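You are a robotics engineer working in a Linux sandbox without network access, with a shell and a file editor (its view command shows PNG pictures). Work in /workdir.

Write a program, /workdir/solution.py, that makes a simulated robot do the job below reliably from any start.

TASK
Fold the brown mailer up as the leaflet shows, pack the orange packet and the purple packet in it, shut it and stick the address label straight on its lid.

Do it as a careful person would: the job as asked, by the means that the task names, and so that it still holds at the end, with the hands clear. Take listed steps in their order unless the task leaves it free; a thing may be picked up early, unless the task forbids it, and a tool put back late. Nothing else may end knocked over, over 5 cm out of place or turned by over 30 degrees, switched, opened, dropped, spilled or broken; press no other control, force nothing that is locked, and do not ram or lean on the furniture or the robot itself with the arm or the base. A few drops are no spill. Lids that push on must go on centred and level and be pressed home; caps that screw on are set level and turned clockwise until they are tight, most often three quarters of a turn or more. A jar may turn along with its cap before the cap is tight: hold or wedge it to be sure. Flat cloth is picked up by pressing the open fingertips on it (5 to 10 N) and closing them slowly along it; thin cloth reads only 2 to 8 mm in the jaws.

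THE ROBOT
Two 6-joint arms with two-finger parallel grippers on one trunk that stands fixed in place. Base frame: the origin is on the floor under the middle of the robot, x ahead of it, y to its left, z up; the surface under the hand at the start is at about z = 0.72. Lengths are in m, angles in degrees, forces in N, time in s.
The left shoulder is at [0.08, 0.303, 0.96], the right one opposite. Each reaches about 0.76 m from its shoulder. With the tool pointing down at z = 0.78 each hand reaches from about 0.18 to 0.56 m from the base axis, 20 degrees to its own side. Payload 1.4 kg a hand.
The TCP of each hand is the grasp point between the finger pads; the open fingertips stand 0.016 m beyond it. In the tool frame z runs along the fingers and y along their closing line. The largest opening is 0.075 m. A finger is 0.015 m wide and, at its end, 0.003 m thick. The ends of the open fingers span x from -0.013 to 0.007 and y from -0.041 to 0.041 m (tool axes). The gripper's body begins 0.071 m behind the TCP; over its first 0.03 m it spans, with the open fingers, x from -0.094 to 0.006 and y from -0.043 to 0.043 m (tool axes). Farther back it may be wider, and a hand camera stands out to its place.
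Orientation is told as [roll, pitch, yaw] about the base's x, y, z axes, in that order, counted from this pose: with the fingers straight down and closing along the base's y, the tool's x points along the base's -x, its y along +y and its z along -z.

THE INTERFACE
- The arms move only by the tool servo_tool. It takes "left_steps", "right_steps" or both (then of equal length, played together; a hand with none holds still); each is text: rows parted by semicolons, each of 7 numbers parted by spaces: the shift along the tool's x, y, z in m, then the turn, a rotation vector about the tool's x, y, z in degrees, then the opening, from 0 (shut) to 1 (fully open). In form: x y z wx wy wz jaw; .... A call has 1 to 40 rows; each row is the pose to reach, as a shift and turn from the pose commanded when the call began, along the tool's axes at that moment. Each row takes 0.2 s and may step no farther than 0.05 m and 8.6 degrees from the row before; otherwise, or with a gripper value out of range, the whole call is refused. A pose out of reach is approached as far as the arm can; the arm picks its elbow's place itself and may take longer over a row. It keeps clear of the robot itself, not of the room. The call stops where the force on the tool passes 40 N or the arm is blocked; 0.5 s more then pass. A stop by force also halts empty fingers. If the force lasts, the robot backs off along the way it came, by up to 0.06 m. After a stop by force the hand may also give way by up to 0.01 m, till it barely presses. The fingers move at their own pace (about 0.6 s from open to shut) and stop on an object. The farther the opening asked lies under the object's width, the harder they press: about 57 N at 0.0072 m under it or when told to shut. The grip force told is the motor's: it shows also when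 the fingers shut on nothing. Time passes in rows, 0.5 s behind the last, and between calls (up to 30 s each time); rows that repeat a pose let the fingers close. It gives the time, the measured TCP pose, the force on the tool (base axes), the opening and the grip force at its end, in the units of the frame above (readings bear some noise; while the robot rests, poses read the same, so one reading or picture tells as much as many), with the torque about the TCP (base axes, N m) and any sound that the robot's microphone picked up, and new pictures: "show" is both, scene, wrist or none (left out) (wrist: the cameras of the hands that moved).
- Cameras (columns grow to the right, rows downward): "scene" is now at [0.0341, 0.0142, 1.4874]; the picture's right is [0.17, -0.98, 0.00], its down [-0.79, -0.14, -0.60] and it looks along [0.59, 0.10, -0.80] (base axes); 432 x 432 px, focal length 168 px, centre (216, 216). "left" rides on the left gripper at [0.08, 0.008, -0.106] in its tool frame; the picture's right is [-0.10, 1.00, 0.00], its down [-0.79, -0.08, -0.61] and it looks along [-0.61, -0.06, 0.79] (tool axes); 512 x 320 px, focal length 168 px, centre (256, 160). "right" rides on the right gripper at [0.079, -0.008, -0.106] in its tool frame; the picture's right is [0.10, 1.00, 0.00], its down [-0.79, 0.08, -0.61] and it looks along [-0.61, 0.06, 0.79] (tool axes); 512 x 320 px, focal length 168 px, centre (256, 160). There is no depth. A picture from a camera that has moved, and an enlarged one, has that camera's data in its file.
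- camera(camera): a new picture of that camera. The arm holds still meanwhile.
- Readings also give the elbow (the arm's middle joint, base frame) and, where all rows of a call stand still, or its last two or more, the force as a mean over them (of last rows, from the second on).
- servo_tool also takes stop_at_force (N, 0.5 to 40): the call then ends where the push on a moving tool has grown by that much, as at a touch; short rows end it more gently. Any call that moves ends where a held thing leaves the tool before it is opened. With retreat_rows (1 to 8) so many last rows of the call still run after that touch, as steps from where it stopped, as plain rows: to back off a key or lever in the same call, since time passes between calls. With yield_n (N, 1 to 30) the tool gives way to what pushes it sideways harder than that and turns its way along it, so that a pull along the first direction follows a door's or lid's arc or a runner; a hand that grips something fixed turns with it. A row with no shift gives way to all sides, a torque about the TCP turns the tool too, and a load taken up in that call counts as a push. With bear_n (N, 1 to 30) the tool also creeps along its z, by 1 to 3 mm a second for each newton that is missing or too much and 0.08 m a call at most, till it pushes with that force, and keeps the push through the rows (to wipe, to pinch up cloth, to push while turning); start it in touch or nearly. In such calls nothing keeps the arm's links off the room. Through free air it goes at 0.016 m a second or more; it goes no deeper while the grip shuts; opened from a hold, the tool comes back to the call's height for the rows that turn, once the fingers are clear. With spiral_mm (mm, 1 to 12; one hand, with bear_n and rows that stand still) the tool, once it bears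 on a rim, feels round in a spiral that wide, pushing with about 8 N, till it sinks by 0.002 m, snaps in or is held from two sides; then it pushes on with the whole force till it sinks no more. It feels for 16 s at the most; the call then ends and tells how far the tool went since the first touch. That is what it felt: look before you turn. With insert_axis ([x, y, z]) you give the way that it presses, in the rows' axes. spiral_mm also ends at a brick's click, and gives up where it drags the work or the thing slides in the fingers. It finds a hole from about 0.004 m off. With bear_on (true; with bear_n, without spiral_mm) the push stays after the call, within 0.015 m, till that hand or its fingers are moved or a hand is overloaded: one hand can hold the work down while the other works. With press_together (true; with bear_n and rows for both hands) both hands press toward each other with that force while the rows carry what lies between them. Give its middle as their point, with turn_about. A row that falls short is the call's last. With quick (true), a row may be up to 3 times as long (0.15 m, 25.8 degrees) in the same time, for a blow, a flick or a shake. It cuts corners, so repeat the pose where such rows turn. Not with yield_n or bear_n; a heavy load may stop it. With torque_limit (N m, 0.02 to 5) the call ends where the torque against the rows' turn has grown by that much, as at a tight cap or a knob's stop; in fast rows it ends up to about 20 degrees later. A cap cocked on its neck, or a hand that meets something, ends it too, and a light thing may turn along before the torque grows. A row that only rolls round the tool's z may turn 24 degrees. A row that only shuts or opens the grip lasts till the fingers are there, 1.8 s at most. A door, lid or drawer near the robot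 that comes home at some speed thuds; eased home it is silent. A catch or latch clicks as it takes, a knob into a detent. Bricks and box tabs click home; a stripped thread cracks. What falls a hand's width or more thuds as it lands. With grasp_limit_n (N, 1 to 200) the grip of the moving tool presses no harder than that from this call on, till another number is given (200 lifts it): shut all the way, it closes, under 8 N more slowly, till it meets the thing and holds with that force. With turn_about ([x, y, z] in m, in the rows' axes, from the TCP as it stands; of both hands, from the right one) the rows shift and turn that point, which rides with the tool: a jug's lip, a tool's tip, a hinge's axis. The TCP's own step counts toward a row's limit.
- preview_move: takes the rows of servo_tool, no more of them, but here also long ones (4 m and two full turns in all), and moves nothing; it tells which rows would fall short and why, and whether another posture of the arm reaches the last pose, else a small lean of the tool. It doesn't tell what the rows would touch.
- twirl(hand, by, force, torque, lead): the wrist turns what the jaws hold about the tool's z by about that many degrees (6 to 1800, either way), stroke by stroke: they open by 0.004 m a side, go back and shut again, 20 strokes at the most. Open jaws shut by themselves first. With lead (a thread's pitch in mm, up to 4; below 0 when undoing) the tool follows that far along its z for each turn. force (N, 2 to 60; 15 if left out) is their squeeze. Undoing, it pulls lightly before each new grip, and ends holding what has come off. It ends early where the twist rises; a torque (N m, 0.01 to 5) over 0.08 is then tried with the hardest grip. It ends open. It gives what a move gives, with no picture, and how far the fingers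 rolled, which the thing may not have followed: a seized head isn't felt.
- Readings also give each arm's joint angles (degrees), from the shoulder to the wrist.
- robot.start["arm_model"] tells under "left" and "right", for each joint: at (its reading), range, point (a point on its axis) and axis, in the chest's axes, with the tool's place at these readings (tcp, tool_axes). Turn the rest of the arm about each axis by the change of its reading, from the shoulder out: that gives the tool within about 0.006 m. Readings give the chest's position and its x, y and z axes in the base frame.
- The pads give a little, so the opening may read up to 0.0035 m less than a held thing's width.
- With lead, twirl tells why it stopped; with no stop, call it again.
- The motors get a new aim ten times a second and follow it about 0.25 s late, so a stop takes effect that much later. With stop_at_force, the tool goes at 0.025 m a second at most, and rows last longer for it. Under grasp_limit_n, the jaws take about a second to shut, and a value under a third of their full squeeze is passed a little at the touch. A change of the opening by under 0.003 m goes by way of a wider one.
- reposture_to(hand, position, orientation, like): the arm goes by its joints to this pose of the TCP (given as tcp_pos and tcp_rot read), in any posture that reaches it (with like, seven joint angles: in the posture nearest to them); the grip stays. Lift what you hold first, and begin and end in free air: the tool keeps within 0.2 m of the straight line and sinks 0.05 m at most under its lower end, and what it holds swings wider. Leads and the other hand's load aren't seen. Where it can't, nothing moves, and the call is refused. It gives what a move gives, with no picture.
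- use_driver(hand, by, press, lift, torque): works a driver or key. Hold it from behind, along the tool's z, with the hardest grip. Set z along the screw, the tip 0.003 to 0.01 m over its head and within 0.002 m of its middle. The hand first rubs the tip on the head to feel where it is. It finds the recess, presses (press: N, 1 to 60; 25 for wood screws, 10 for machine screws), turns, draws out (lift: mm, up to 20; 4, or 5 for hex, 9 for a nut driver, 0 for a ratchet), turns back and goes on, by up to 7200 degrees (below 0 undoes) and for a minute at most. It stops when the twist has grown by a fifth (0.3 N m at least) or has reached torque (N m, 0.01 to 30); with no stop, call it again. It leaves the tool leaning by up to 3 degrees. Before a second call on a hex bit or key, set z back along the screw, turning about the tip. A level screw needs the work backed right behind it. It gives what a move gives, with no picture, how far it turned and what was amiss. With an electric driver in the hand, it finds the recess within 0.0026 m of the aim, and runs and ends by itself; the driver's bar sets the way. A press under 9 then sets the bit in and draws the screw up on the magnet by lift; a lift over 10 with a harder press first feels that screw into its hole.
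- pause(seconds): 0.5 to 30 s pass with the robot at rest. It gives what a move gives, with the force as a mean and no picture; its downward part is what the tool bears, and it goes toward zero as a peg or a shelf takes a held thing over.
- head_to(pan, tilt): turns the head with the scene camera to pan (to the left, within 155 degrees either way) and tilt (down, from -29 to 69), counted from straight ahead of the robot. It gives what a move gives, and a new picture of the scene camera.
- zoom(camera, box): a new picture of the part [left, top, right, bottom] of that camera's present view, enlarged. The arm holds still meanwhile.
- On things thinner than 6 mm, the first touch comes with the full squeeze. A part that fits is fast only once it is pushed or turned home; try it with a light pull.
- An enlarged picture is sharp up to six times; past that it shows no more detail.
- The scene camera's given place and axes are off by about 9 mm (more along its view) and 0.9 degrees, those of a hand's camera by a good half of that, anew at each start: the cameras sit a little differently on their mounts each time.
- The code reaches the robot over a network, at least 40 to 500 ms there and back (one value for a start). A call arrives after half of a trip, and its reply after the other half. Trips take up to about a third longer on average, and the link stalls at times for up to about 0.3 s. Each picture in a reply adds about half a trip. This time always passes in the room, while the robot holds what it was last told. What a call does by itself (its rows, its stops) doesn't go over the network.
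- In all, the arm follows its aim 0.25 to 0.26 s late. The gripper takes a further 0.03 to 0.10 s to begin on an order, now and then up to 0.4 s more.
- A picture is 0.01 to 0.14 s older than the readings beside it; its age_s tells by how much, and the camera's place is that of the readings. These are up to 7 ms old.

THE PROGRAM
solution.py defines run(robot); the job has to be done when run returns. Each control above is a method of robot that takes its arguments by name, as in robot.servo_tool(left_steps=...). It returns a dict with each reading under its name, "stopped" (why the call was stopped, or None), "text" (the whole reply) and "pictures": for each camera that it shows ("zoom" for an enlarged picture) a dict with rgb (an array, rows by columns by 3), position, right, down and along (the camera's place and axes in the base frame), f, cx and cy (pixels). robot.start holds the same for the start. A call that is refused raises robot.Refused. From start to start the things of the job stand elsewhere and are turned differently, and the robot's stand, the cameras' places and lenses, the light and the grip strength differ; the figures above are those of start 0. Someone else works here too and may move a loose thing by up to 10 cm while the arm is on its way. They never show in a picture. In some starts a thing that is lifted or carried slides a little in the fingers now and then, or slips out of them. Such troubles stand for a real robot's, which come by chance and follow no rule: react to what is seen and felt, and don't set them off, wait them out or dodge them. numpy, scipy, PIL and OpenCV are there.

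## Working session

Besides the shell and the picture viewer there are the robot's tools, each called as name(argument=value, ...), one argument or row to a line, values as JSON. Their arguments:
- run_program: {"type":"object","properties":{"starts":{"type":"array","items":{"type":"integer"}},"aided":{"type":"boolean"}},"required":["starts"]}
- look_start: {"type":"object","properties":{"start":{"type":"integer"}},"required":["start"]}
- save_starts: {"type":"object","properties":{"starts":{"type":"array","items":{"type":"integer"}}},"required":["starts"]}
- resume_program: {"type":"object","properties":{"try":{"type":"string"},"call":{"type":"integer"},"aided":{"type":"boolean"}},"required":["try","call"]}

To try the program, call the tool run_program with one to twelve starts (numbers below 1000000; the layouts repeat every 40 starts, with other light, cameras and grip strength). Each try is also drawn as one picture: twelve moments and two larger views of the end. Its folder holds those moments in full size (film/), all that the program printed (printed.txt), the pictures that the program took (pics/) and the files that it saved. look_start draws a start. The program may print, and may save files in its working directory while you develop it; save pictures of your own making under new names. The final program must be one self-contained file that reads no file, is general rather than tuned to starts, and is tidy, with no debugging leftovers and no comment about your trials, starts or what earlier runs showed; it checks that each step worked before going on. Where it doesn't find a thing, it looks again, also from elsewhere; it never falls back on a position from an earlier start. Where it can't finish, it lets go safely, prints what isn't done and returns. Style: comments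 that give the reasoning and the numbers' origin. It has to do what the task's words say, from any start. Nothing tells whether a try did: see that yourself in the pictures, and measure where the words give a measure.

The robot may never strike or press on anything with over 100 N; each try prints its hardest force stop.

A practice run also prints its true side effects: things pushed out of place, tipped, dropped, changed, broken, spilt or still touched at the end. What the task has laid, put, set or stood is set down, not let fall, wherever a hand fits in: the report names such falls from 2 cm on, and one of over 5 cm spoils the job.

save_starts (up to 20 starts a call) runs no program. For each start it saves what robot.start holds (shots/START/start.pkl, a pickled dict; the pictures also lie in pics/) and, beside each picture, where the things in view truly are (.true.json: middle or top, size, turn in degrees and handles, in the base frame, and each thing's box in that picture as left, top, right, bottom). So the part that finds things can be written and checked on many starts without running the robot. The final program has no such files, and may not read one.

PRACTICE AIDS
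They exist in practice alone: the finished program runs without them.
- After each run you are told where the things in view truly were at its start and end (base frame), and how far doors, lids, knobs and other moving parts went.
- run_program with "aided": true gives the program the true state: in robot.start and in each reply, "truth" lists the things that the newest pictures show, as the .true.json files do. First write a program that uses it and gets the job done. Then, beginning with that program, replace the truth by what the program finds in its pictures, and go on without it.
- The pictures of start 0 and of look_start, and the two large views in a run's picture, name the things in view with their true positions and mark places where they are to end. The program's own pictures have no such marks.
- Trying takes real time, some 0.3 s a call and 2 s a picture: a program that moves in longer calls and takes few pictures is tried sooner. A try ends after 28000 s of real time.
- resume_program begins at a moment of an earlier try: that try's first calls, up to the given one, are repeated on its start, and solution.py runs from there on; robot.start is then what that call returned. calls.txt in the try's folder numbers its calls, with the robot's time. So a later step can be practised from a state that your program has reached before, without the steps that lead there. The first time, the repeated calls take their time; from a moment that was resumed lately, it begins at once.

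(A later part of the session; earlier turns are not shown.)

```bash
cd /workdir && cat src/10_geometry.py src/20_kinematics.py src/30_vision.py src/40_blank.py
```

```text
import re
from contextlib import suppress
from functools import cached_property
from itertools import permutations, product

import cv2
import numpy as np
from scipy.ndimage import gaussian_filter, map_coordinates
from scipy.optimize import least_squares
from scipy.spatial.transform import Rotation

MM = 0.001
TABLE_Z = 720.0                     # from the task's text
WORK_MIDDLE, WORK_REACH = np.array([(470, 0), (310, 590)])      # the part of the table that is searched
HANDS = ("left", "right")
X, Y, Z = np.eye(3)


class Failed(Exception):
    """A step could not be done, even after looking and trying again."""


def attempts(count, complaint):
    """For loops that are left once their step has worked: running out of tries is a failure."""
    yield from range(count)
    raise Failed(complaint)


# ---------------------------------------------------------------- geometry

def sin(degrees):
    return np.sin(np.radians(degrees))


def cos(degrees):
    return np.cos(np.radians(degrees))


def atan2(y, x):
    return np.degrees(np.arctan2(y, x))


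def wrap(degrees, period=360):
    return (degrees + period / 2) % period - period / 2


def unit(v):
    v = np.asarray(v, float)
    return v / np.linalg.norm(v, axis=-1, keepdims=True)


def blend(at, table):
    """Linear interpolation between the rows of a table {where: row}."""
    return np.array([np.interp(at, list(table), column) for column in zip(*table.values())])


def rx(a):
    c, s = cos(a), sin(a)
    return np.array([[1, 0, 0], [0, c, -s], [0, s, c]])


def ry(a):
    c, s = cos(a), sin(a)
    return np.array([[c, 0, s], [0, 1, 0], [-s, 0, c]])


def rz(a):
    c, s = cos(a), sin(a)
    return np.array([[c, -s, 0], [s, c, 0], [0, 0, 1]])


def turn(vector):
    """Rotation matrix of a rotation vector in degrees."""
    return cv2.Rodrigues(np.radians(np.asarray(vector, float)))[0]


def turn_vector(matrix):
    return Rotation.from_matrix(matrix).as_rotvec(degrees=True)


class Pose:
    """A frame: its origin p, in mm like all lengths here, and its axes as the columns of R."""

    def __init__(self, p=(0, 0, 0), R=np.eye(3)):
        self.p, self.R = np.array(p, float), np.array(R, float)

    def __matmul__(self, other):
        if isinstance(other, Pose):
            return Pose(self.p + self.R @ other.p, self.R @ other.R)
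        return np.asarray(other, float) @ self.R.T + self.p

    def inverse(self):
        return Pose(-self.R.T @ self.p, self.R.T)

    def shifted(self, by):
        return Pose(self.p + by, self.R)

    def toward(self, other, share):
        return Pose(self.p + share * (other.p - self.p),
                    self.R @ turn(share * turn_vector(self.R.T @ other.R)))

    @property
    def yaw(self):
        return atan2(self.R[1, 0], self.R[0, 0])


def on_table(x, y, yaw):
    return Pose((x, y, TABLE_Z), rz(yaw))


def rectangle(left, right, near, far):
    return np.array([(left, near), (right, near), (right, far), (left, far)], float)


def both_halves(half):
    return np.array(half + [(-x, y) for x, y in half[::-1]], float)


# -------------------------------------------------------------- kinematics
# Link lengths are those of robot.start["arm_model"]. Hand poses are those of the
# fingertips, 16 mm beyond the TCP, since all folding is done with the tips.

TCP_TO_TIP = Pose((0, 0, 16))
WRIST_TO_TIP = np.array([44.0, 0, 182.3])
TOOL_AT_ZERO = np.array([[0, 0, 1], [0, 1, 0], [-1, 0, 0.0]])
FINGERS_DOWN = np.diag([-1.0, 1, -1])
UPPER_ARM, FOREARM, FOREARM_RISE = 264.0, np.hypot(245, 60), atan2(60, 245)
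JOINT_LOW = np.array([-140, -88, -63, -88, -88, -118])       # at -76 the elbow is straight and may flip
JOINT_HIGH = np.array([140, 118, 85, 88, 88, 118])
SIDE = {"left": 1, "right": -1}


def arm_base(hand):
    return np.array([60.0, 300 * SIDE[hand], 960])


def forward(hand, q):
    """Tip pose for six joint angles (counted alike for both arms)."""
    pitch = q[1] + q[2] + q[3]
    wrist = (20 * X + ry(q[1]) @ (0, 0, UPPER_ARM) + ry(q[1] + q[2]) @ (245, 0, 60)
             + ry(pitch) @ (74, 0, 0))
    R = rz(q[0]) @ ry(pitch) @ rz(q[4]) @ rx(q[5]) @ TOOL_AT_ZERO
    return Pose(arm_base(hand) + rz(q[0]) @ wrist + R @ WRIST_TO_TIP, R)


def inverse(hand, tip):
    """Joint angles, elbow up, for a tip pose. Beyond reach the elbow comes out past its limit."""
    wrist = tip.p - tip.R @ WRIST_TO_TIP - arm_base(hand)
    pan = atan2(wrist[1], wrist[0])
    M = rz(-pan) @ tip.R @ TOOL_AT_ZERO.T
    pitch = 90 + wrap(atan2(-M[2, 0], M[0, 0]) - 90)
    sway = np.degrees(np.arcsin(np.clip(M[1, 0], -1, 1)))
    roll = atan2(-M[1, 2], M[1, 1])
    out, _, up = rz(-pan) @ wrist - 20 * X - ry(pitch) @ (74, 0, 0)
    bend = np.degrees(np.arccos(np.clip(
        (out ** 2 + up ** 2 - UPPER_ARM ** 2 - FOREARM ** 2) / (2 * UPPER_ARM * FOREARM), -1, 1)))
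    shoulder = atan2(out, up) - atan2(FOREARM * sin(bend), UPPER_ARM + FOREARM * cos(bend))
    elbow = bend - 90 + FOREARM_RISE
    return np.array([pan, shoulder, elbow, pitch - shoulder - elbow, sway, roll])


def joint_room(hand, tip):
    """Degrees that the joint nearest its limit has left; negative when out of reach."""
    q = inverse(hand, tip)
    return min((q - JOINT_LOW).min(), (JOINT_HIGH - q).min())


JOINT_STIFFNESS = np.array([220, 220, 220, 15, 15, 10.0])      # N m per radian, measured by pushing


def levers(hand, q):
    """How far the tips move for each joint's turn, in mm per radian."""
    here = forward(hand, q).p
    return np.array([forward(hand, q + nudge).p - here for nudge in 0.01 * np.eye(6)]) / np.radians(0.01)


def give(hand, tip):
    """The matrix that takes a force on the tips to the way they yield, in mm per N."""
    arms = levers(hand, inverse(hand, tip))
    return arms.T / JOINT_STIFFNESS @ arms * MM


def pushing(hand, tip, force):
    """The pose to command so that the soft joints leave the tips at `tip`, pushing with `force` N."""
    q = inverse(hand, tip)
    return forward(hand, q + np.degrees(levers(hand, q) @ force * MM / JOINT_STIFFNESS))


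# ---------------------------------------------------------------- pictures

# Colours as (log red/green, log green/blue). The light's brightness drops out of these, and its
# cast shifts them all alike, so that the mat can serve as the grey card.
MAT_TINT, CARD_TINT = np.array([(-0.20, 0.12), (0.15, 0.23)])


class Picture:
    """A picture with its pinhole camera; `pose` may be replaced by a calibrated one."""

    def __init__(self, data):
        self.rgb = np.asarray(data["rgb"], np.float32)
        axes = np.column_stack([data["right"], data["down"], data["along"]])
        self.pose = Pose(np.array(data["position"]) / MM, Rotation.from_matrix(axes).as_matrix())
        self.f = data["f"]
        self.centre = np.array([data["cx"], data["cy"]]) - 0.5
        self.smooth = gaussian_filter(self.rgb, (0.7, 0.7, 0))
        red, green, _ = np.moveaxis(self.smooth, -1, 0)
        # Card is redder and the mat greener than grey, however bright the light is.
        self.redness = (red - green) / (red + green + 10)

    @cached_property
    def tint(self):
        light = np.log(self.smooth + 4)
        tint = light[..., :2] - light[..., 1:]
        # The mat is the greenest thing in view; its tint is the peak near the greenest pixels.
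        few = tint[self.smooth[..., 1] > 40][::7]
        greenness = few @ (-1, 0.5)
        mat = np.median(few[greenness > np.percentile(greenness, 88)], 0)
        for _ in range(3):
            mat = np.median(few[np.argsort(np.linalg.norm(few - mat, axis=1))[:len(few) // 8]], 0)
        warmth, yellowness = np.moveaxis(tint - mat + MAT_TINT, -1, 0)
        # In full light, brown and orange run into the top of the red range; their green and blue still tell.
        warmth = np.where(self.smooth[..., 0] > 245, np.maximum(warmth, 0.62 * yellowness), warmth)
        return np.stack([warmth, yellowness], -1).astype(np.float32)

    @cached_property
    def card(self):
        """1 where there is card, -1 where there is mat, 0 where something else is in the way."""
        way = CARD_TINT - MAT_TINT
        share = (self.tint - MAT_TINT) @ way / (way @ way)
        off = (self.tint - MAT_TINT) @ unit((-way[1], way[0]))
        return (np.clip(4 * share - 2, -1, 1) * (off > -0.085) * (off < 0.17) * (share < 1.8)).astype(np.float32)

    @cached_property
    def amid_card(self):
        return (gaussian_filter(self.card, 2) > 0.8).astype(np.float32)

    @cached_property
    def slopes(self):
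        return np.stack(np.gradient(np.log(self.smooth[..., 1] + 4))[::-1], -1)

    @cached_property
    def fluting(self):
        """Near 1 on the card's cut edges, whose flutes change in brightness in every direction."""
        dx, dy = np.moveaxis(self.slopes, -1, 0)
        xx, xy, yy = (gaussian_filter(product, 1.5) for product in (dx * dx, dx * dy, dy * dy))
        least = np.maximum((xx + yy) / 2 - np.hypot((xx - yy) / 2, xy), 0)
        return least / (least + 0.05 ** 2) * (gaussian_filter(abs(self.card), 3) > 0.6)

    def project(self, points, pose=None):
        seen = (pose or self.pose).inverse() @ points
        return seen[..., :2] / np.maximum(seen[..., 2:], 1) * self.f + self.centre

    def rays(self, pixels):
        flat = (np.asarray(pixels, float) - self.centre) / self.f
        return np.concatenate([flat, np.ones_like(flat[..., :1])], -1) @ self.pose.R.T

    def on_level(self, pixels, z):
        rays = self.rays(pixels)
        return self.pose.p + rays * (z - self.pose.p[2]) / rays[..., 2:]

    def holds(self, pixels, margin=3):
        size = np.array(self.rgb.shape[1::-1])
        return ((pixels >= margin) & (pixels < size - 1 - margin)).all(-1)

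    def from_above(self, image, frame, xs, ys, z=0):
        """`image` resampled on a grid in a plane of `frame`; rows follow ys, columns xs."""
        gx, gy = np.meshgrid(xs, ys)
        pixels = self.project(frame @ np.stack([gx, gy, np.full(gx.shape, z)], -1))
        return cv2.remap(image, pixels.astype(np.float32), None, cv2.INTER_LINEAR)


def sample(image, pixels):
    if image.ndim == 3:
        return np.stack([sample(image[..., c], pixels) for c in range(image.shape[2])], -1)
    return map_coordinates(image, [pixels[..., 1], pixels[..., 0]], order=1, mode="nearest")


def match_outline(picture, likeness, outline, heights, middle, reach, cell, yaws, plane=on_table(0, 0, 0)):
    """The pose, within `reach` of `middle`, in which `likeness` is most above that around the
    outline, and by how much. A solid thing fills its outline at each of its `heights`."""
    half = int((np.linalg.norm(outline, axis=1).max() + 14) / cell)
    xs, ys = (at + cell * np.arange(-half - int(by / cell), half + int(by / cell) + 1) for at, by in zip(middle, reach))
    view = np.min([picture.from_above(likeness.astype(np.float32), plane, xs, ys, z) for z in heights], 0)
    band = np.ones((int(12 / cell) | 1,) * 2)
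    view = cv2.morphologyEx(view, cv2.MORPH_CLOSE, band)        # wipes out print
    best = (-np.inf,)
    for yaw in yaws:
        shape = np.zeros((2 * half + 1,) * 2, np.float32)
        cv2.fillPoly(shape, [np.rint(16 * (outline @ rz(yaw)[:2, :2].T / cell + half)).astype(np.int32)], 1, shift=4)
        ring = cv2.dilate(shape, band, iterations=2) - shape
        contrast = cv2.matchTemplate(view, shape / shape.sum() - ring / ring.sum(), cv2.TM_CCORR)
        _, score, _, (column, row) = cv2.minMaxLoc(contrast)
        best = max(best, (score, xs[column + half], ys[row + half], yaw))
    score, x, y, yaw = best
    return plane @ Pose((x, y, 0), rz(yaw)), score


def points_along(lines, spacing, inset=0.0):
    """Points on polylines, kept `inset` from each corner, and the lines' directions there."""
    points, directions = [], []
    for line in lines:
        for a, b in zip(np.array(line, float), np.array(line[1:], float)):
            length = np.linalg.norm(b - a)
            if length > 2 * inset:
                for s in np.linspace(inset, length - inset, max(2, int(length / spacing))):
                    points.append(a + (b - a) * s / length)
                    directions.append((b - a) / length)
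    return np.array(points), np.array(directions)


def edge_in_picture(picture, points, directions, pose=None):
    """Pixels of points on edges, and the unit normals of those edges in the picture."""
    pixels = picture.project(points, pose)
    along = unit(picture.project(points + 0.1 * directions, pose) - pixels + 1e-12)
    return pixels, np.stack([-along[..., 1], along[..., 0]], -1)


# Outline of one open finger as its hand's camera sees it, in the fingertips' frame.
FINGER_OUTLINE = np.array([(3.2, 50.2, -33.3), (4.2, 46.1, -25.9), (4.8, 40.9, 1.2), (6, 37.5, -1),
                           (-6, 38.1, 1.5), (-32.5, 39.4, -23)])


def camera_shift_from_fingers(pictures, mount):
    """How far a hand's camera sits from its given mount, by where it sees the open fingers."""
    points, directions = points_along([FINGER_OUTLINE, FINGER_OUTLINE * (1, -1, 1)], 1.0, 0.3)
    _, normals = edge_in_picture(pictures[0], points, directions, mount)
    best = np.zeros(3)
    for step, count in ((1.5, 12), (0.5, 4), (0.15, 4)):
        ticks = np.arange(-count, count + 1) * step
        shifts = best + np.stack(np.meshgrid(ticks, ticks, ticks[::2]), -1).reshape(-1, 3) @ mount.R.T
        pixels = pictures[0].project(points - shifts[:, None], mount).astype(np.float32)
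        across = (normals * max(step, 1)).astype(np.float32)
        score = 0
        for picture in pictures:
            one, other = (cv2.remap(picture.smooth, pixels + s * across, None, cv2.INTER_LINEAR)
                          for s in (1, -1))
            score = score + np.sqrt(np.linalg.norm(one - other, axis=-1)).mean(1)
        best = shifts[score.argmax()]
    return best


# --------------------------------------------------------------- the blank
# The mailer's frame: origin on the table under the middle of its floor, x toward the
# right wall, y toward the lid. Sizes are measured on pictures of the flat blank.

CARD = 3.0
SLOT = [(74.3, 16.5), (74.3, 38.5), (78.7, 38.5), (78.7, 16.5), (74.3, 16.5)]
# Cut edges of the right half, with the card to their left. The narrow slits are left out.
HALF_OUTLINE = [
    [(10, -107), (80, -107)], [(80, -105.2), (102, -103.7), (127.8, -90), (127.8, -59)],
    [(128, -54), (138.2, -54)], [(138.2, -50), (197.7, -47), (197.7, -38)],
    [(197.7, -17), (197.7, 17)], [(197.7, 38), (197.7, 47), (138.2, 50)], [(138.2, 54), (128, 54)],
    [(127.8, 59), (127.8, 90), (102, 103.7), (80, 105.2)], [(117.5, 153), (117.5, 186), (72, 202.5)],
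    [(67, 211), (67, 235)], [(45, 257.7), (0, 257.7)],
    SLOT, [(x, -y) for x, y in SLOT[::-1]]]
BLANK_EDGES = ([[(x, y, CARD / 2) for x, y in line] for line in HALF_OUTLINE]
               + [[(-x, y, CARD / 2) for x, y in line[::-1]] for line in HALF_OUTLINE])
BLANK_SHAPE = both_halves([
    (80, -107), (102, -104), (128, -90), (128, -54), (138, -54), (198, -47), (198, 47), (138, 54), (128, 54),
    (128, 90), (102, 104), (76, 108), (98, 124), (117.5, 153), (117.5, 186), (72, 203), (67, 240), (50, 258)])


def search_blank(picture):
    """Rough pose of the flat blank, and how well (up to 1) its shape matches there."""
    return match_outline(picture, picture.card > 0, BLANK_SHAPE, (0,), WORK_MIDDLE, WORK_REACH, 4, range(0, 360, 4))


def find_cut_edges(picture, points, directions, pose, reach):
    """Where, within `reach` pixels of each expected edge point, card gives way to the mat."""
    pixels, normals = edge_in_picture(picture, points, directions, pose)
    offsets = np.arange(-reach - 2, reach + 2.01, 0.25)
    probes = pixels[:, None] + normals[:, None] * offsets[:, None]
    red, redness = sample(picture.smooth[..., 0], probes), sample(picture.redness, probes)
    inside = picture.holds(pixels)
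    if inside.sum() < 20:
        return pixels, normals, np.zeros(len(pixels), bool)
    mat, card = np.percentile(redness[inside], [10, 85])
    step = ((red[:, 5:-11] - red[:, 11:-5]) * (redness[:, :-16] > 0.3 * mat + 0.7 * card)
            * (np.minimum(redness[:, 16:], redness[:, 12:-4]) < 0.4 * mat + 0.6 * card))
    found = pixels + normals * offsets[8:-8][step.argmax(1)][:, None]
    return found, normals, inside & (step.max(1) > 8)


def camera_from_edges(picture, pose, edges=BLANK_EDGES, reaches=(25, 15, 8, 4, 3)):
    """The camera's pose in the mailer's frame, refined from `pose`, and how many points fit."""
    points, directions = points_along(edges, 2.5, 2)
    fitting = 0
    for reach in reaches:
        found, normals, good = find_cut_edges(picture, points, directions, pose, reach)
        if good.sum() < 20:
            return pose, 0

        def moved(v):
            return Pose(pose.p + v[:3], turn(v[3:]) @ pose.R)

        def misses(v):
            return ((picture.project(points[good], moved(v)) - found[good]) * normals[good]).sum(1)

        fit = least_squares(misses, np.zeros(6), loss="cauchy", f_scale=reach / 6)
        pose, fitting = moved(fit.x), int((abs(fit.fun) < 1).sum())
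    return pose, fitting
```

```bash
cd /workdir && cat src/45_panels.py src/50_rig.py src/60_calibrate.py
```

```text
# -------------------------------------------------- the mailer as it is folded

# Every panel of the right half or the middle: its parent, a point of its crease on the flat
# blank, and the direction (degrees from x) in which it lies from that crease.
CREASES = {"front": ("floor", (0, -52.5), -90), "back": ("floor", (0, 52.5), 90),
           "lid": ("back", (0, 107.2), 90), "tuck": ("lid", (0, 209.2), 90),
           "front ear": ("front", (80, 0), 0), "back ear": ("back", (80, 0), 0), "wing": ("lid", (72, 0), 0),
           "outer": ("floor", (83.2, 0), 0), "top": ("outer", (138.2, 0), 0), "inner": ("top", (145.1, 0), 0)}
EAR = [(80, 55.7), (127.8, 59), (127.8, 90), (102, 103.7), (80, 105.2)]
# Their corners, anticlockwise, and which of the sides after these corners are cut, not creased.
OUTLINES = {"floor": (rectangle(-83, 83, -52.5, 52.5), ()),
            "front": (rectangle(-80, 80, -107.2, -52.5), (0,)),
            "back": (rectangle(-80, 80, 52.5, 107.2), ()),
            "lid": (rectangle(-72, 72, 107.2, 209.2), ()),
            "tuck": ([(-67, 209.2), (67, 209.2), (67, 236), (61, 251), (45, 257.7), (-45, 257.7), (-61, 251),
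                      (-67, 236)], range(1, 8)),
            "front ear": ([(x, -y) for x, y in EAR[::-1]], range(4)),
            "back ear": (EAR, range(4)),
            "wing": ([(72, 110), (85, 114), (98, 124), (111, 138), (117.5, 153), (117.5, 186), (72, 202.5)], range(6)),
            "outer": (rectangle(83.2, 138.2, -54, 54), (0, 2)),
            "top": (rectangle(138.2, 145.1, -50, 50), (0, 2)),
            "inner": ([(145.1, -50), (197.7, -47), (197.7, 47), (145.1, 50)], range(3))}
MIDDLE = ("floor", "front", "back", "lid", "tuck")
# All 17 panels by name, as (kind, side), the floor first and parents before their children.
PANELS = ({kind: (kind, "right") for kind in MIDDLE}
          | {f"{side} {kind}": (kind, side) for side in HANDS for kind in CREASES if kind not in MIDDLE})
FOLDS = list(PANELS)[1:]


def panel_name(kind, side):
    return kind if kind in MIDDLE else f"{side} {kind}"


PARENT = {name: panel_name(CREASES[kind][0], side) for name, (kind, side) in PANELS.items() if name in FOLDS}


def crease(kind, angle):
    _, point, direction = CREASES[kind]
    hinge = np.array([*point, CARD / 2])
    R = turn(angle * np.array([sin(direction), -cos(direction), 0]))
    return Pose(hinge - R @ hinge, R)


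def folded(kind, angles):
    """Takes points of a panel from the flat blank to where the creases' `angles` put them."""
    return Pose() if kind == "floor" else folded(CREASES[kind][0], angles) @ crease(kind, angles.get(kind, 0))


class Rim:
    """A panel's corners on both faces, and points round it in the middle of the card's thickness."""

    def __init__(self, outline, cut):
        corners = np.array([(x, y, CARD / 2) for x, y in outline])
        sides = [points_along([side], 5, 2) for side in zip(corners, np.roll(corners, -1, 0))]
        self.points, self.directions = map(np.vstack, zip(*sides))
        self.cut = np.concatenate([np.full(len(points), index in cut) for index, (points, _) in enumerate(sides)])
        self.corners = np.vstack([corners + face * CARD / 2 * Z for face in (-1, 1)])
        self.outward = np.cross(unit(np.roll(corners, -1, 0) - corners), Z)
        self.bounds = (self.outward * corners).sum(1)


RIMS = [Rim(*OUTLINES[kind]) for kind, _ in PANELS.values()]
CUT = np.concatenate([rim.cut for rim in RIMS])


class Shape:
    """The mailer in the base frame, from x, y, yaw and the angles of FOLDS."""

    def __init__(self, state):
        self.state = np.array(state, float)
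        self.angles = dict(zip(FOLDS, self.state[3:]))
        self.box = on_table(*self.state[:3])
        poses = {"floor": self.box}
        for name in FOLDS:
            kind, side = PANELS[name]
            mirror = Pose(R=np.diag([-SIDE[side] if PARENT[name] in MIDDLE else 1, 1, 1]))
            poses[name] = poses[PARENT[name]] @ mirror @ crease(kind, self.angles[name])
        self.panels = list(zip(poses.values(), RIMS))

    def rim(self, face=0.0):
        """All rim points, moved toward the card's inner (1) or outer (-1) face."""
        return np.vstack([pose @ (rim.points + face * CARD / 2 * Z) for pose, rim in self.panels])

    def rim_directions(self, outward=False):
        return np.vstack([(np.cross(rim.directions, Z) if outward else rim.directions) @ pose.R.T
                          for pose, rim in self.panels])

    def silhouette(self, picture):
        mask = np.zeros(picture.rgb.shape[:2], np.uint8)
        for pose, rim in self.panels:
            corners = np.rint(16 * picture.project(pose @ rim.corners)).astype(np.int32)
            cv2.fillConvexPoly(mask, cv2.convexHull(corners), 1, shift=4)
        return mask

    def hides(self, points, eye):
        hidden = np.zeros(len(points), bool)
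        for pose, rim in self.panels:
            ends, start = (points - pose.p) @ pose.R, (eye - pose.p) @ pose.R
            behind = (ends[:, 2] - CARD / 2) / (ends[:, 2] - start[2])
            through = ends + behind[:, None] * (start - ends)
            hidden |= (behind > 0.003) & (behind < 1) & (through @ rim.outward.T < rim.bounds).all(1)
        return hidden


class Fit:
    """Finds the Shape that a picture shows, by its silhouette on the mat and by its cut edges."""

    def __init__(self, picture, card, expected, spread):
        self.picture, self.card, self.expected, self.spread = picture, card, expected, spread

    def cut_edges(self, shape, offsets):
        """The cut edges in view: their rim points, pixels and normals, and how much the
        picture looks like such an edge at `offsets` pixels from them."""
        picture, points = self.picture, shape.rim()
        index = np.flatnonzero(CUT)[~shape.hides(points[CUT], picture.pose.p)]
        pixels, normals = edge_in_picture(picture, points[index], shape.rim_directions()[index])
        probes = pixels[:, None] + normals[:, None] * np.array(offsets)[:, None]
        facing = (shape.rim_directions(True)[index] * unit(picture.pose.p - points[index])).sum(1, keepdims=True)
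        # An edge whose flutes face away shows only as a step in brightness between card and card.
        step = abs((sample(picture.slopes, probes) * normals[:, None]).sum(-1))
        step = 0.5 * step / (step + 0.05) * (sample(picture.amid_card, probes) > 0.5) * (points[index, 2:] > TABLE_Z + 10)
        return index, pixels, normals, np.where(facing > 0.3, sample(picture.fluting, probes), step)

    def score(self, state):
        shape = Shape(state)
        _, pixels, _, likeness = self.cut_edges(shape, (-1.5, 0, 1.5))
        # A rim point that fits counts like 15 pixels of the silhouette.
        return (cv2.sumElems(self.card * shape.silhouette(self.picture))[0]
                + 15 * ((likeness.max(1) - 0.2) * abs(sample(self.picture.card, pixels))).sum()
                - 15 * np.log1p(((state - self.expected) / self.spread) ** 2).sum())

    def scan(self, state, index, changes):
        return max((state + change * np.eye(len(state))[index] for change in changes), key=self.score)

    def outline(self, shape, face, offsets):
        """Like cut_edges, for the points of one face that lie on the silhouette's border."""
        pixels, normals = edge_in_picture(self.picture, shape.rim(face), shape.rim_directions())
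        mask = shape.silhouette(self.picture).astype(np.float32)
        normals *= np.where(sample(mask, pixels + 2 * normals) > 0.5, -1, 1)[:, None]
        farther = ((pixels - self.picture.project(shape.rim())) * normals).sum(1) > 0
        index = np.flatnonzero(farther & self.picture.holds(pixels)
                               & (sample(mask, pixels + 2 * normals) + sample(mask, pixels + 5 * normals) < 0.5))
        inside, outside = (sample(self.card, pixels[index, None] + normals[index, None] * (offsets + shift)[:, None])
                           for shift in (-1, 1))
        return index, pixels[index], normals[index], np.clip(np.minimum(inside, -outside), 0, 1)

    def refine(self, state, reaches):
        """Gauss-Newton steps that draw the rim onto the edges found within each reach, in pixels."""
        for reach in reaches:
            shape, offsets = Shape(state), np.arange(-reach, reach + 0.1, 0.5)
            pixels = self.picture.project(shape.rim())
            moves = np.stack([self.picture.project(Shape(state + nudge).rim()) - pixels
                              for nudge in 0.1 * np.eye(len(state))], -1) / 0.1
            index, _, normals, likeness = map(np.concatenate, zip(
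                self.cut_edges(shape, offsets), self.outline(shape, 1, offsets), self.outline(shape, -1, offsets)))
            best = offsets[(likeness * (1 - 0.3 * abs(offsets) / reach)).argmax(1)]
            peak = likeness ** 3 * (abs(offsets - best[:, None]) < 3) + 1e-9
            found, strength = peak @ offsets / peak.sum(1), likeness.max(1)
            rates, change = np.einsum("ij,ijk->ik", normals, moves[index]), np.zeros(len(state))
            for _ in range(4):
                # Neighbouring points share their errors, so each counts for little.
                weights = 0.3 * strength * (strength > 0.2) / (1 + ((found - rates @ change) / (reach / 4)) ** 2)
                pull = 1 / (self.spread ** 2 + (state - self.expected) ** 2)
                knowledge = rates.T * weights @ rates + np.diag(pull)
                change = np.linalg.solve(knowledge, rates.T @ (weights * found) + pull * (self.expected - state))
            state = state + np.clip(change, -15, 15)
        self.doubt = np.sqrt(np.diag(np.linalg.inv(knowledge)))
        return state

    def misfit(self, state):
        """The share of the silhouette that card and mat contradict, its border left out."""
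        mask = Shape(state).silhouette(self.picture)
        inner, outer = (change(mask, np.ones((7, 7))) > 0 for change in (cv2.erode, cv2.dilate))
        return ((inner & (self.card < -0.9)).sum() + (~outer & (self.card > 0.9)).sum()) / (mask.sum() + 1)

    def shifted(self, state):
        """The state with the mailer slid and turned to where its silhouette fits best."""
        options, card = [], np.pad(self.card[::3, ::3], 50)
        for change in range(-30, 31, 5):
            turned = state + change * np.eye(len(state))[2]
            mask = Shape(turned).silhouette(self.picture)[::3, ::3].astype(np.float32)
            corner = cv2.minMaxLoc(cv2.matchTemplate(card, mask, cv2.TM_CCORR))[3]
            middle = self.picture.project(np.array([*state[:2], TABLE_Z + 30])) + 3 * (np.array(corner) - 50)
            options.append(np.r_[self.picture.on_level(middle, TABLE_Z + 30)[:2], turned[2:]])
        return max(options, key=self.score)

    def solve(self, likely, before):
        """Start from what is likely; failing that, from how it was, and then from anywhere near."""
        results = []
        for start, moved in ((likely, False), (before, False), (likely, True), (before, True)):
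            state = self.shifted(start) if moved else start
            for index in np.flatnonzero(self.spread > 15):
                state = self.scan(state, index, range(-60, 61, 5))
            state = self.refine(state, (14, 10, 6))
            for index in 3 + np.flatnonzero(self.spread[3:] > 1):
                state = self.scan(state, index, range(-96, 97, 6) if self.spread[index] > 15 else range(-32, 33, 8))
            state = self.refine(state, (6, 4, 4))
            results.append((self.score(state), state, self.doubt))
            if self.misfit(state) < 0.006:
                break
        _, state, self.doubt = max(results, key=lambda result: result[0])
        return state


# ----------------------------------------------------------------- the rig

FULL_OPENING = 75.0


def hand_at(p, heading, lean=0.0, toward=0.0):
    """Fingertips at p, pointing down, with the gripper's body on the `heading` side of them and
    its camera opposite; then the whole hand leant by `lean` to the side `toward`."""
    return Pose(p, turn(lean * np.array([-sin(toward), cos(toward), 0])) @ rz(heading) @ FINGERS_DOWN)


def steps_between(starts, goals, shift, angle):
    """Even steps from one (pose, opening) of each hand to the next, none over `shift` and `angle`."""
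    count = 1
    for hand, (start, was) in starts.items():
        goal, opening = goals[hand]
        # The fingers need three rows for their whole way.
        count = max(count, np.linalg.norm(goal.p - start.p) / shift, abs(opening - was) / 25.01,
                    np.linalg.norm(turn_vector(start.R.T @ goal.R)) / angle)
    return [{hand: (start.toward(goals[hand][0], share), was + share * (goals[hand][1] - was))
             for hand, (start, was) in starts.items()} for share in np.linspace(0, 1, int(np.ceil(count)) + 1)[1:]]


class Arm:
    """One arm's commanded pose, and what tells its true pose from the one that it reads."""

    def __init__(self, hand):
        self.hand = hand
        self.offsets = np.zeros(6)      # true joint angles less those read
        self.mount = None               # the camera's true pose in the tips' frame
        self.command = None
        self.in_step = True             # whether `command` is known to be the robot's own
        self.opening = FULL_OPENING

    def true(self, read):
        return forward(self.hand, inverse(self.hand, read) + self.offsets)

    def as_read(self, true):
        """The pose to ask for. Where a joint would pass its limit, the hand leans to keep the tips in place."""
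        def miss(joints):
            pose = forward(self.hand, joints + self.offsets)
            return np.r_[pose.p - true.p, 0.2 * turn_vector(true.R.T @ pose.R)]

        q, limits = inverse(self.hand, true) - self.offsets, (JOINT_LOW + 1, JOINT_HIGH - 1)
        if (q != np.clip(q, *limits)).any():
            q = least_squares(miss, np.clip(q, *limits), bounds=limits, method="dogbox", max_nfev=15).x
        return forward(self.hand, q)


class Rig:
    """Both arms and the cameras, addressed in true poses of the base frame."""

    def __init__(self, robot):
        self.robot = robot
        self.reply = robot.start
        self.clicks = 0                 # how many the microphone has picked up
        self.views = {camera: Picture(data) for camera, data in robot.start["pictures"].items()}
        self.head = None                # the scene camera's calibrated pose
        self.arms = {hand: Arm(hand) for hand in HANDS}
        for hand, arm in self.arms.items():
            arm.command = self.read(hand)
            arm.mount = arm.command.inverse() @ self.views[hand].pose

    def read(self, hand):
        roll, pitch, yaw = self.reply[hand + "_tcp_rot"]
        R = rz(yaw) @ ry(pitch) @ rx(roll) @ FINGERS_DOWN
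        return Pose(np.array(self.reply[hand + "_tcp_pos"]) / MM, R) @ TCP_TO_TIP

    def tip(self, hand):
        return self.arms[hand].true(self.read(hand))

    def aim(self, hand):
        return self.arms[hand].true(self.arms[hand].command)

    def width(self, hand):
        return self.reply[hand + "_grip_width"] / MM

    def move(self, step=25.0, rest=0, left=None, right=None, **options):
        """Go through each hand's waypoints, the n-th of both together, at most `step` mm a row.

        A waypoint is a pose or (pose, opening). Returns why the robot stopped short, or None.
        """
        paths = {hand: path if isinstance(path, list) else [path]
                 for hand, path in zip(HANDS, (left, right)) if path is not None}
        here, rows = {hand: (self.aim(hand), self.arms[hand].opening) for hand in paths}, []
        for index in range(max(map(len, paths.values()))):
            there = {hand: path[min(index, len(path) - 1)] for hand, path in paths.items()}
            there = {hand: goal if isinstance(goal, tuple) else (goal, here[hand][1]) for hand, goal in there.items()}
            rows += [{hand: (self.arms[hand].as_read(pose), opening) for hand, (pose, opening) in row.items()}
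                     for row in steps_between(here, there, step, min(7.5, step))]
            here = there
        return self.play(rows + rows[-1:] * rest, options)

    def settle(self, hand, pose, opening, within=1.5):
        """Friction stops the joints short. Aim beyond `pose` by what is missing until the tips are there."""
        aim = pose
        for _ in range(4):
            self.move(8, **{hand: (aim, opening)})
            lag = pose.p - self.tip(hand).p
            if np.linalg.norm(lag) < within:
                break
            aim = aim.shifted(0.8 * lag)

    def commands(self, hands):
        return {hand: (self.arms[hand].command, self.arms[hand].opening) for hand in hands}

    def play(self, rows, options):
        overloads, still = 0, self.commands(HANDS)
        while rows:
            # The robot refuses rows of over 50 mm or 8.6 degrees, and calls of over 40 rows.
            before = [self.commands(rows[0])] + rows
            rows = [part for start, goal in zip(before, rows) for part in steps_between(start, goal, 46, 8.4)]
            stopped = self.send({hand: [row[hand] for row in rows[:40]] for hand in rows[0]}, options)
            if not stopped:
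                rows = rows[40:]
                continue
            # Card that gives way between the fingers looks to the robot like a lost load, and
            # card that snaps makes the force peak for a moment. Neither is a reason to give up.
            overloads += "left the tool" not in stopped
            if "stop_at_force" in options or overloads > 1:
                return stopped
            # A stop slackens the other hand too, which may have been holding the mailer down.
            # It has to bear on again slowly, or it would drag the mailer.
            done = int(re.search(r"stopped in row (\d+)", self.reply["text"])[1]) - 1
            rows = [still | row for row in rows[done:]]
            rows[:1] = steps_between(self.commands(HANDS), rows[0], 5, 2)
        return None

    def send(self, rows, options):
        steps = {}
        for hand, path in rows.items():
            arm = self.arms[hand]
            back, lines = arm.command.inverse(), []
            for arm.command, arm.opening in path:
                shift = back @ arm.command @ TCP_TO_TIP.inverse()
                row = [*(shift.p + TCP_TO_TIP.p) * MM, *turn_vector(shift.R), arm.opening / FULL_OPENING]
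                lines.append(" ".join(f"{value:.5f}" for value in row))
            steps[hand + "_steps"] = "; ".join(lines)
        self.reply = self.robot.servo_tool(**steps, **options)
        self.clicks += self.reply["text"].count("click")
        for hand in HANDS:
            # Rows count from the robot's own command, which stays where a cut-short move ended.
            if self.reply["stopped"] or f"{hand} hand out of reach" in self.reply["text"]:
                self.arms[hand].command, self.arms[hand].in_step = self.read(hand), False
        return self.reply["stopped"]

    def get_in_step(self, hand):
        """After a stop under load, the reading may be 10 mm from the robot's command, and a peak of
        force at a call's very end resets that command untold. A move to a pose of the base frame,
        made in free air, sets it anew."""
        arm = self.arms[hand]
        if not arm.in_step or np.linalg.norm(self.read(hand).p - arm.command.p) > 8:
            arm.command, arm.in_step = self.read(hand), True
            position, orientation, like = (self.reply[f"{hand}_{key}"] for key in ("tcp_pos", "tcp_rot", "joint angles"))
            with suppress(self.robot.Refused):
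                self.reply = self.robot.reposture_to(hand=hand, position=position, orientation=orientation, like=like)

    def hand_picture(self, hand):
        picture = Picture(self.robot.camera(camera=hand)["pictures"][hand])
        picture.pose = self.tip(hand) @ self.arms[hand].mount
        return picture

    def aim_head(self, pan):
        self.head = Picture(self.robot.head_to(pan=pan, tilt=60)["pictures"]["scene"]).pose

    def close_up(self, points, margin, camera="scene"):
        """An enlarged picture of these points and of `margin` mm around them."""
        view, points = self.views[camera], np.reshape(points, (-1, 3))
        pose = self.tip(camera) @ self.arms[camera].mount if camera in HANDS else self.head
        pixels, size = view.project(points, pose), np.array(view.rgb.shape[1::-1])
        middle = np.clip((pixels.min(0) + pixels.max(0)) / 2, 0, size - 1)
        half = np.ptp(pixels, axis=0) / 2 + view.f * margin / np.linalg.norm(points[0] - pose.p)
        half = size * (half / size).max()
        box = np.clip([middle - half, middle + half], 0, size - 1)
        picture = Picture(self.robot.zoom(camera=camera, box=[int(v) for v in box.flat])["pictures"]["zoom"])
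        picture.pose = pose
        return picture

    def table_picture(self):
        corners = WORK_MIDDLE + rectangle(-1, 1, -1, 1) * WORK_REACH
        return self.close_up(np.insert(corners, 2, TABLE_Z, 1), 0)

    def wait(self, seconds):
        self.reply = self.robot.pause(seconds=seconds)

    def park(self, *hands):
        """Out of the scene camera's view of the work, high over everything on the table."""
        poses = {hand: hand_at((240, 455 * SIDE[hand], 950), 10 * SIDE[hand]) for hand in hands}
        self.move(40, **poses)
        for hand, pose in poses.items():
            if np.linalg.norm(self.tip(hand).p - pose.p) > 60:
                # An elbow that has flipped only comes back by way of the joints.
                self.reply = self.robot.reposture_to(
                    hand=hand, position=list(pose @ -TCP_TO_TIP.p * MM), orientation=[0, 0, 10 * SIDE[hand]],
                    like=self.robot.start[hand + "_joint angles"])
                self.arms[hand].in_step = False
            self.get_in_step(hand)


# ------------------------------------------------------------- calibration

def calibration_views(hand, blank):
    """Poses over the blank that differ enough in roll and lean to tell the joints' errors apart."""
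    toward = blank @ (0, 50, 0) - arm_base(hand)
    ahead = atan2(toward[1], toward[0])
    reach = min(np.hypot(*toward[:2]) - 20, 410)
    spot = arm_base(hand) * (1, 1, 0) + (reach * cos(ahead), reach * sin(ahead), TABLE_Z + 110)
    return [hand_at(spot, ahead + SIDE[hand] * roll, lean, ahead + SIDE[hand] * side)
            for roll, lean, side in ((50, 0, 0), (0, 25, 180), (-55, 0, 0), (-10, 25, -110), (20, 25, 110))]


def calibrate(rig, blank):
    """Find the joints' and hand cameras' errors, with the flat blank as the target."""
    views, shifts = [], {}
    for hand, arm in rig.arms.items():
        pictures, guess = [], blank
        for pose in calibration_views(hand, blank):
            rig.move(40, rest=1, **{hand: (pose, FULL_OPENING)})
            picture = rig.hand_picture(hand)
            pictures.append(picture)
            seen, fitting = camera_from_edges(picture, guess.inverse() @ picture.pose)
            if fitting > 150:
                guess = picture.pose @ seen.inverse()
                views.append((hand, inverse(hand, rig.read(hand)), seen))
        shifts[hand] = camera_shift_from_fingers(pictures, arm.mount)
        rig.park(hand)

    def unpack(v):
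        arms = {hand: (part[:6], Pose(rig.arms[hand].mount.p + part[6:9], turn(part[9:]) @ rig.arms[hand].mount.R))
                for hand, part in zip(HANDS, v[3:].reshape(2, 12))}
        return on_table(*(v[:3] + (*blank.p[:2], blank.yaw))), arms

    def misses(v):
        target, arms = unpack(v)
        out = []
        for hand, q, seen in views:
            miss = (target @ seen).inverse() @ forward(hand, q + arms[hand][0]) @ arms[hand][1]
            out += [miss.p, turn_vector(miss.R) / 0.25]
        for hand, part in zip(HANDS, v[3:].reshape(2, 12)):
            # The fingers fix where the tips lie in the camera's frame, best across its view.
            tips = arms[hand][1].inverse().p - rig.arms[hand].mount.shifted(shifts[hand]).inverse().p
            out += [part[:6] / 1.5, part[9:] / 0.4, tips / (0.3, 0.3, 1.0)]
        return np.concatenate(out)

    fit = least_squares(misses, np.zeros(27), loss="soft_l1", f_scale=2)
    blank, arms = unpack(fit.x)
    for hand, arm in rig.arms.items():
        arm.offsets, arm.mount = arms[hand]
    return blank


def see_blank(rig):
    """The flat blank's pose by the scene camera's given place, and that camera's pose in the blank's frame."""
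    for attempt in attempts(4, "the flat mailer is not to be seen"):
        rig.aim_head(pan=(0, 0, 20, -20)[attempt])
        blank, _ = search_blank(rig.table_picture())
        picture = rig.close_up(blank @ np.insert(BLANK_SHAPE, 2, 0, 1), 40)
        seen, fitting = camera_from_edges(picture, blank.inverse() @ picture.pose)
        if fitting > 200:
            found = picture.pose @ seen.inverse()
            return on_table(*picture.on_level(picture.project(found.p), TABLE_Z)[:2], found.yaw), seen


def find_bearings(rig):
    """Bring arms and cameras into one frame; returns the blank's pose in it."""
    rig.park(*HANDS)
    blank, seen = see_blank(rig)
    for _ in attempts(3, "the mailer does not lie still"):
        calibrated, earlier = calibrate(rig, blank), blank
        blank, seen = see_blank(rig)
        if np.linalg.norm(blank.p - earlier.p) < 9 and abs(wrap(blank.yaw - earlier.yaw)) < 5:
            rig.head = calibrated @ seen
            return calibrated
```

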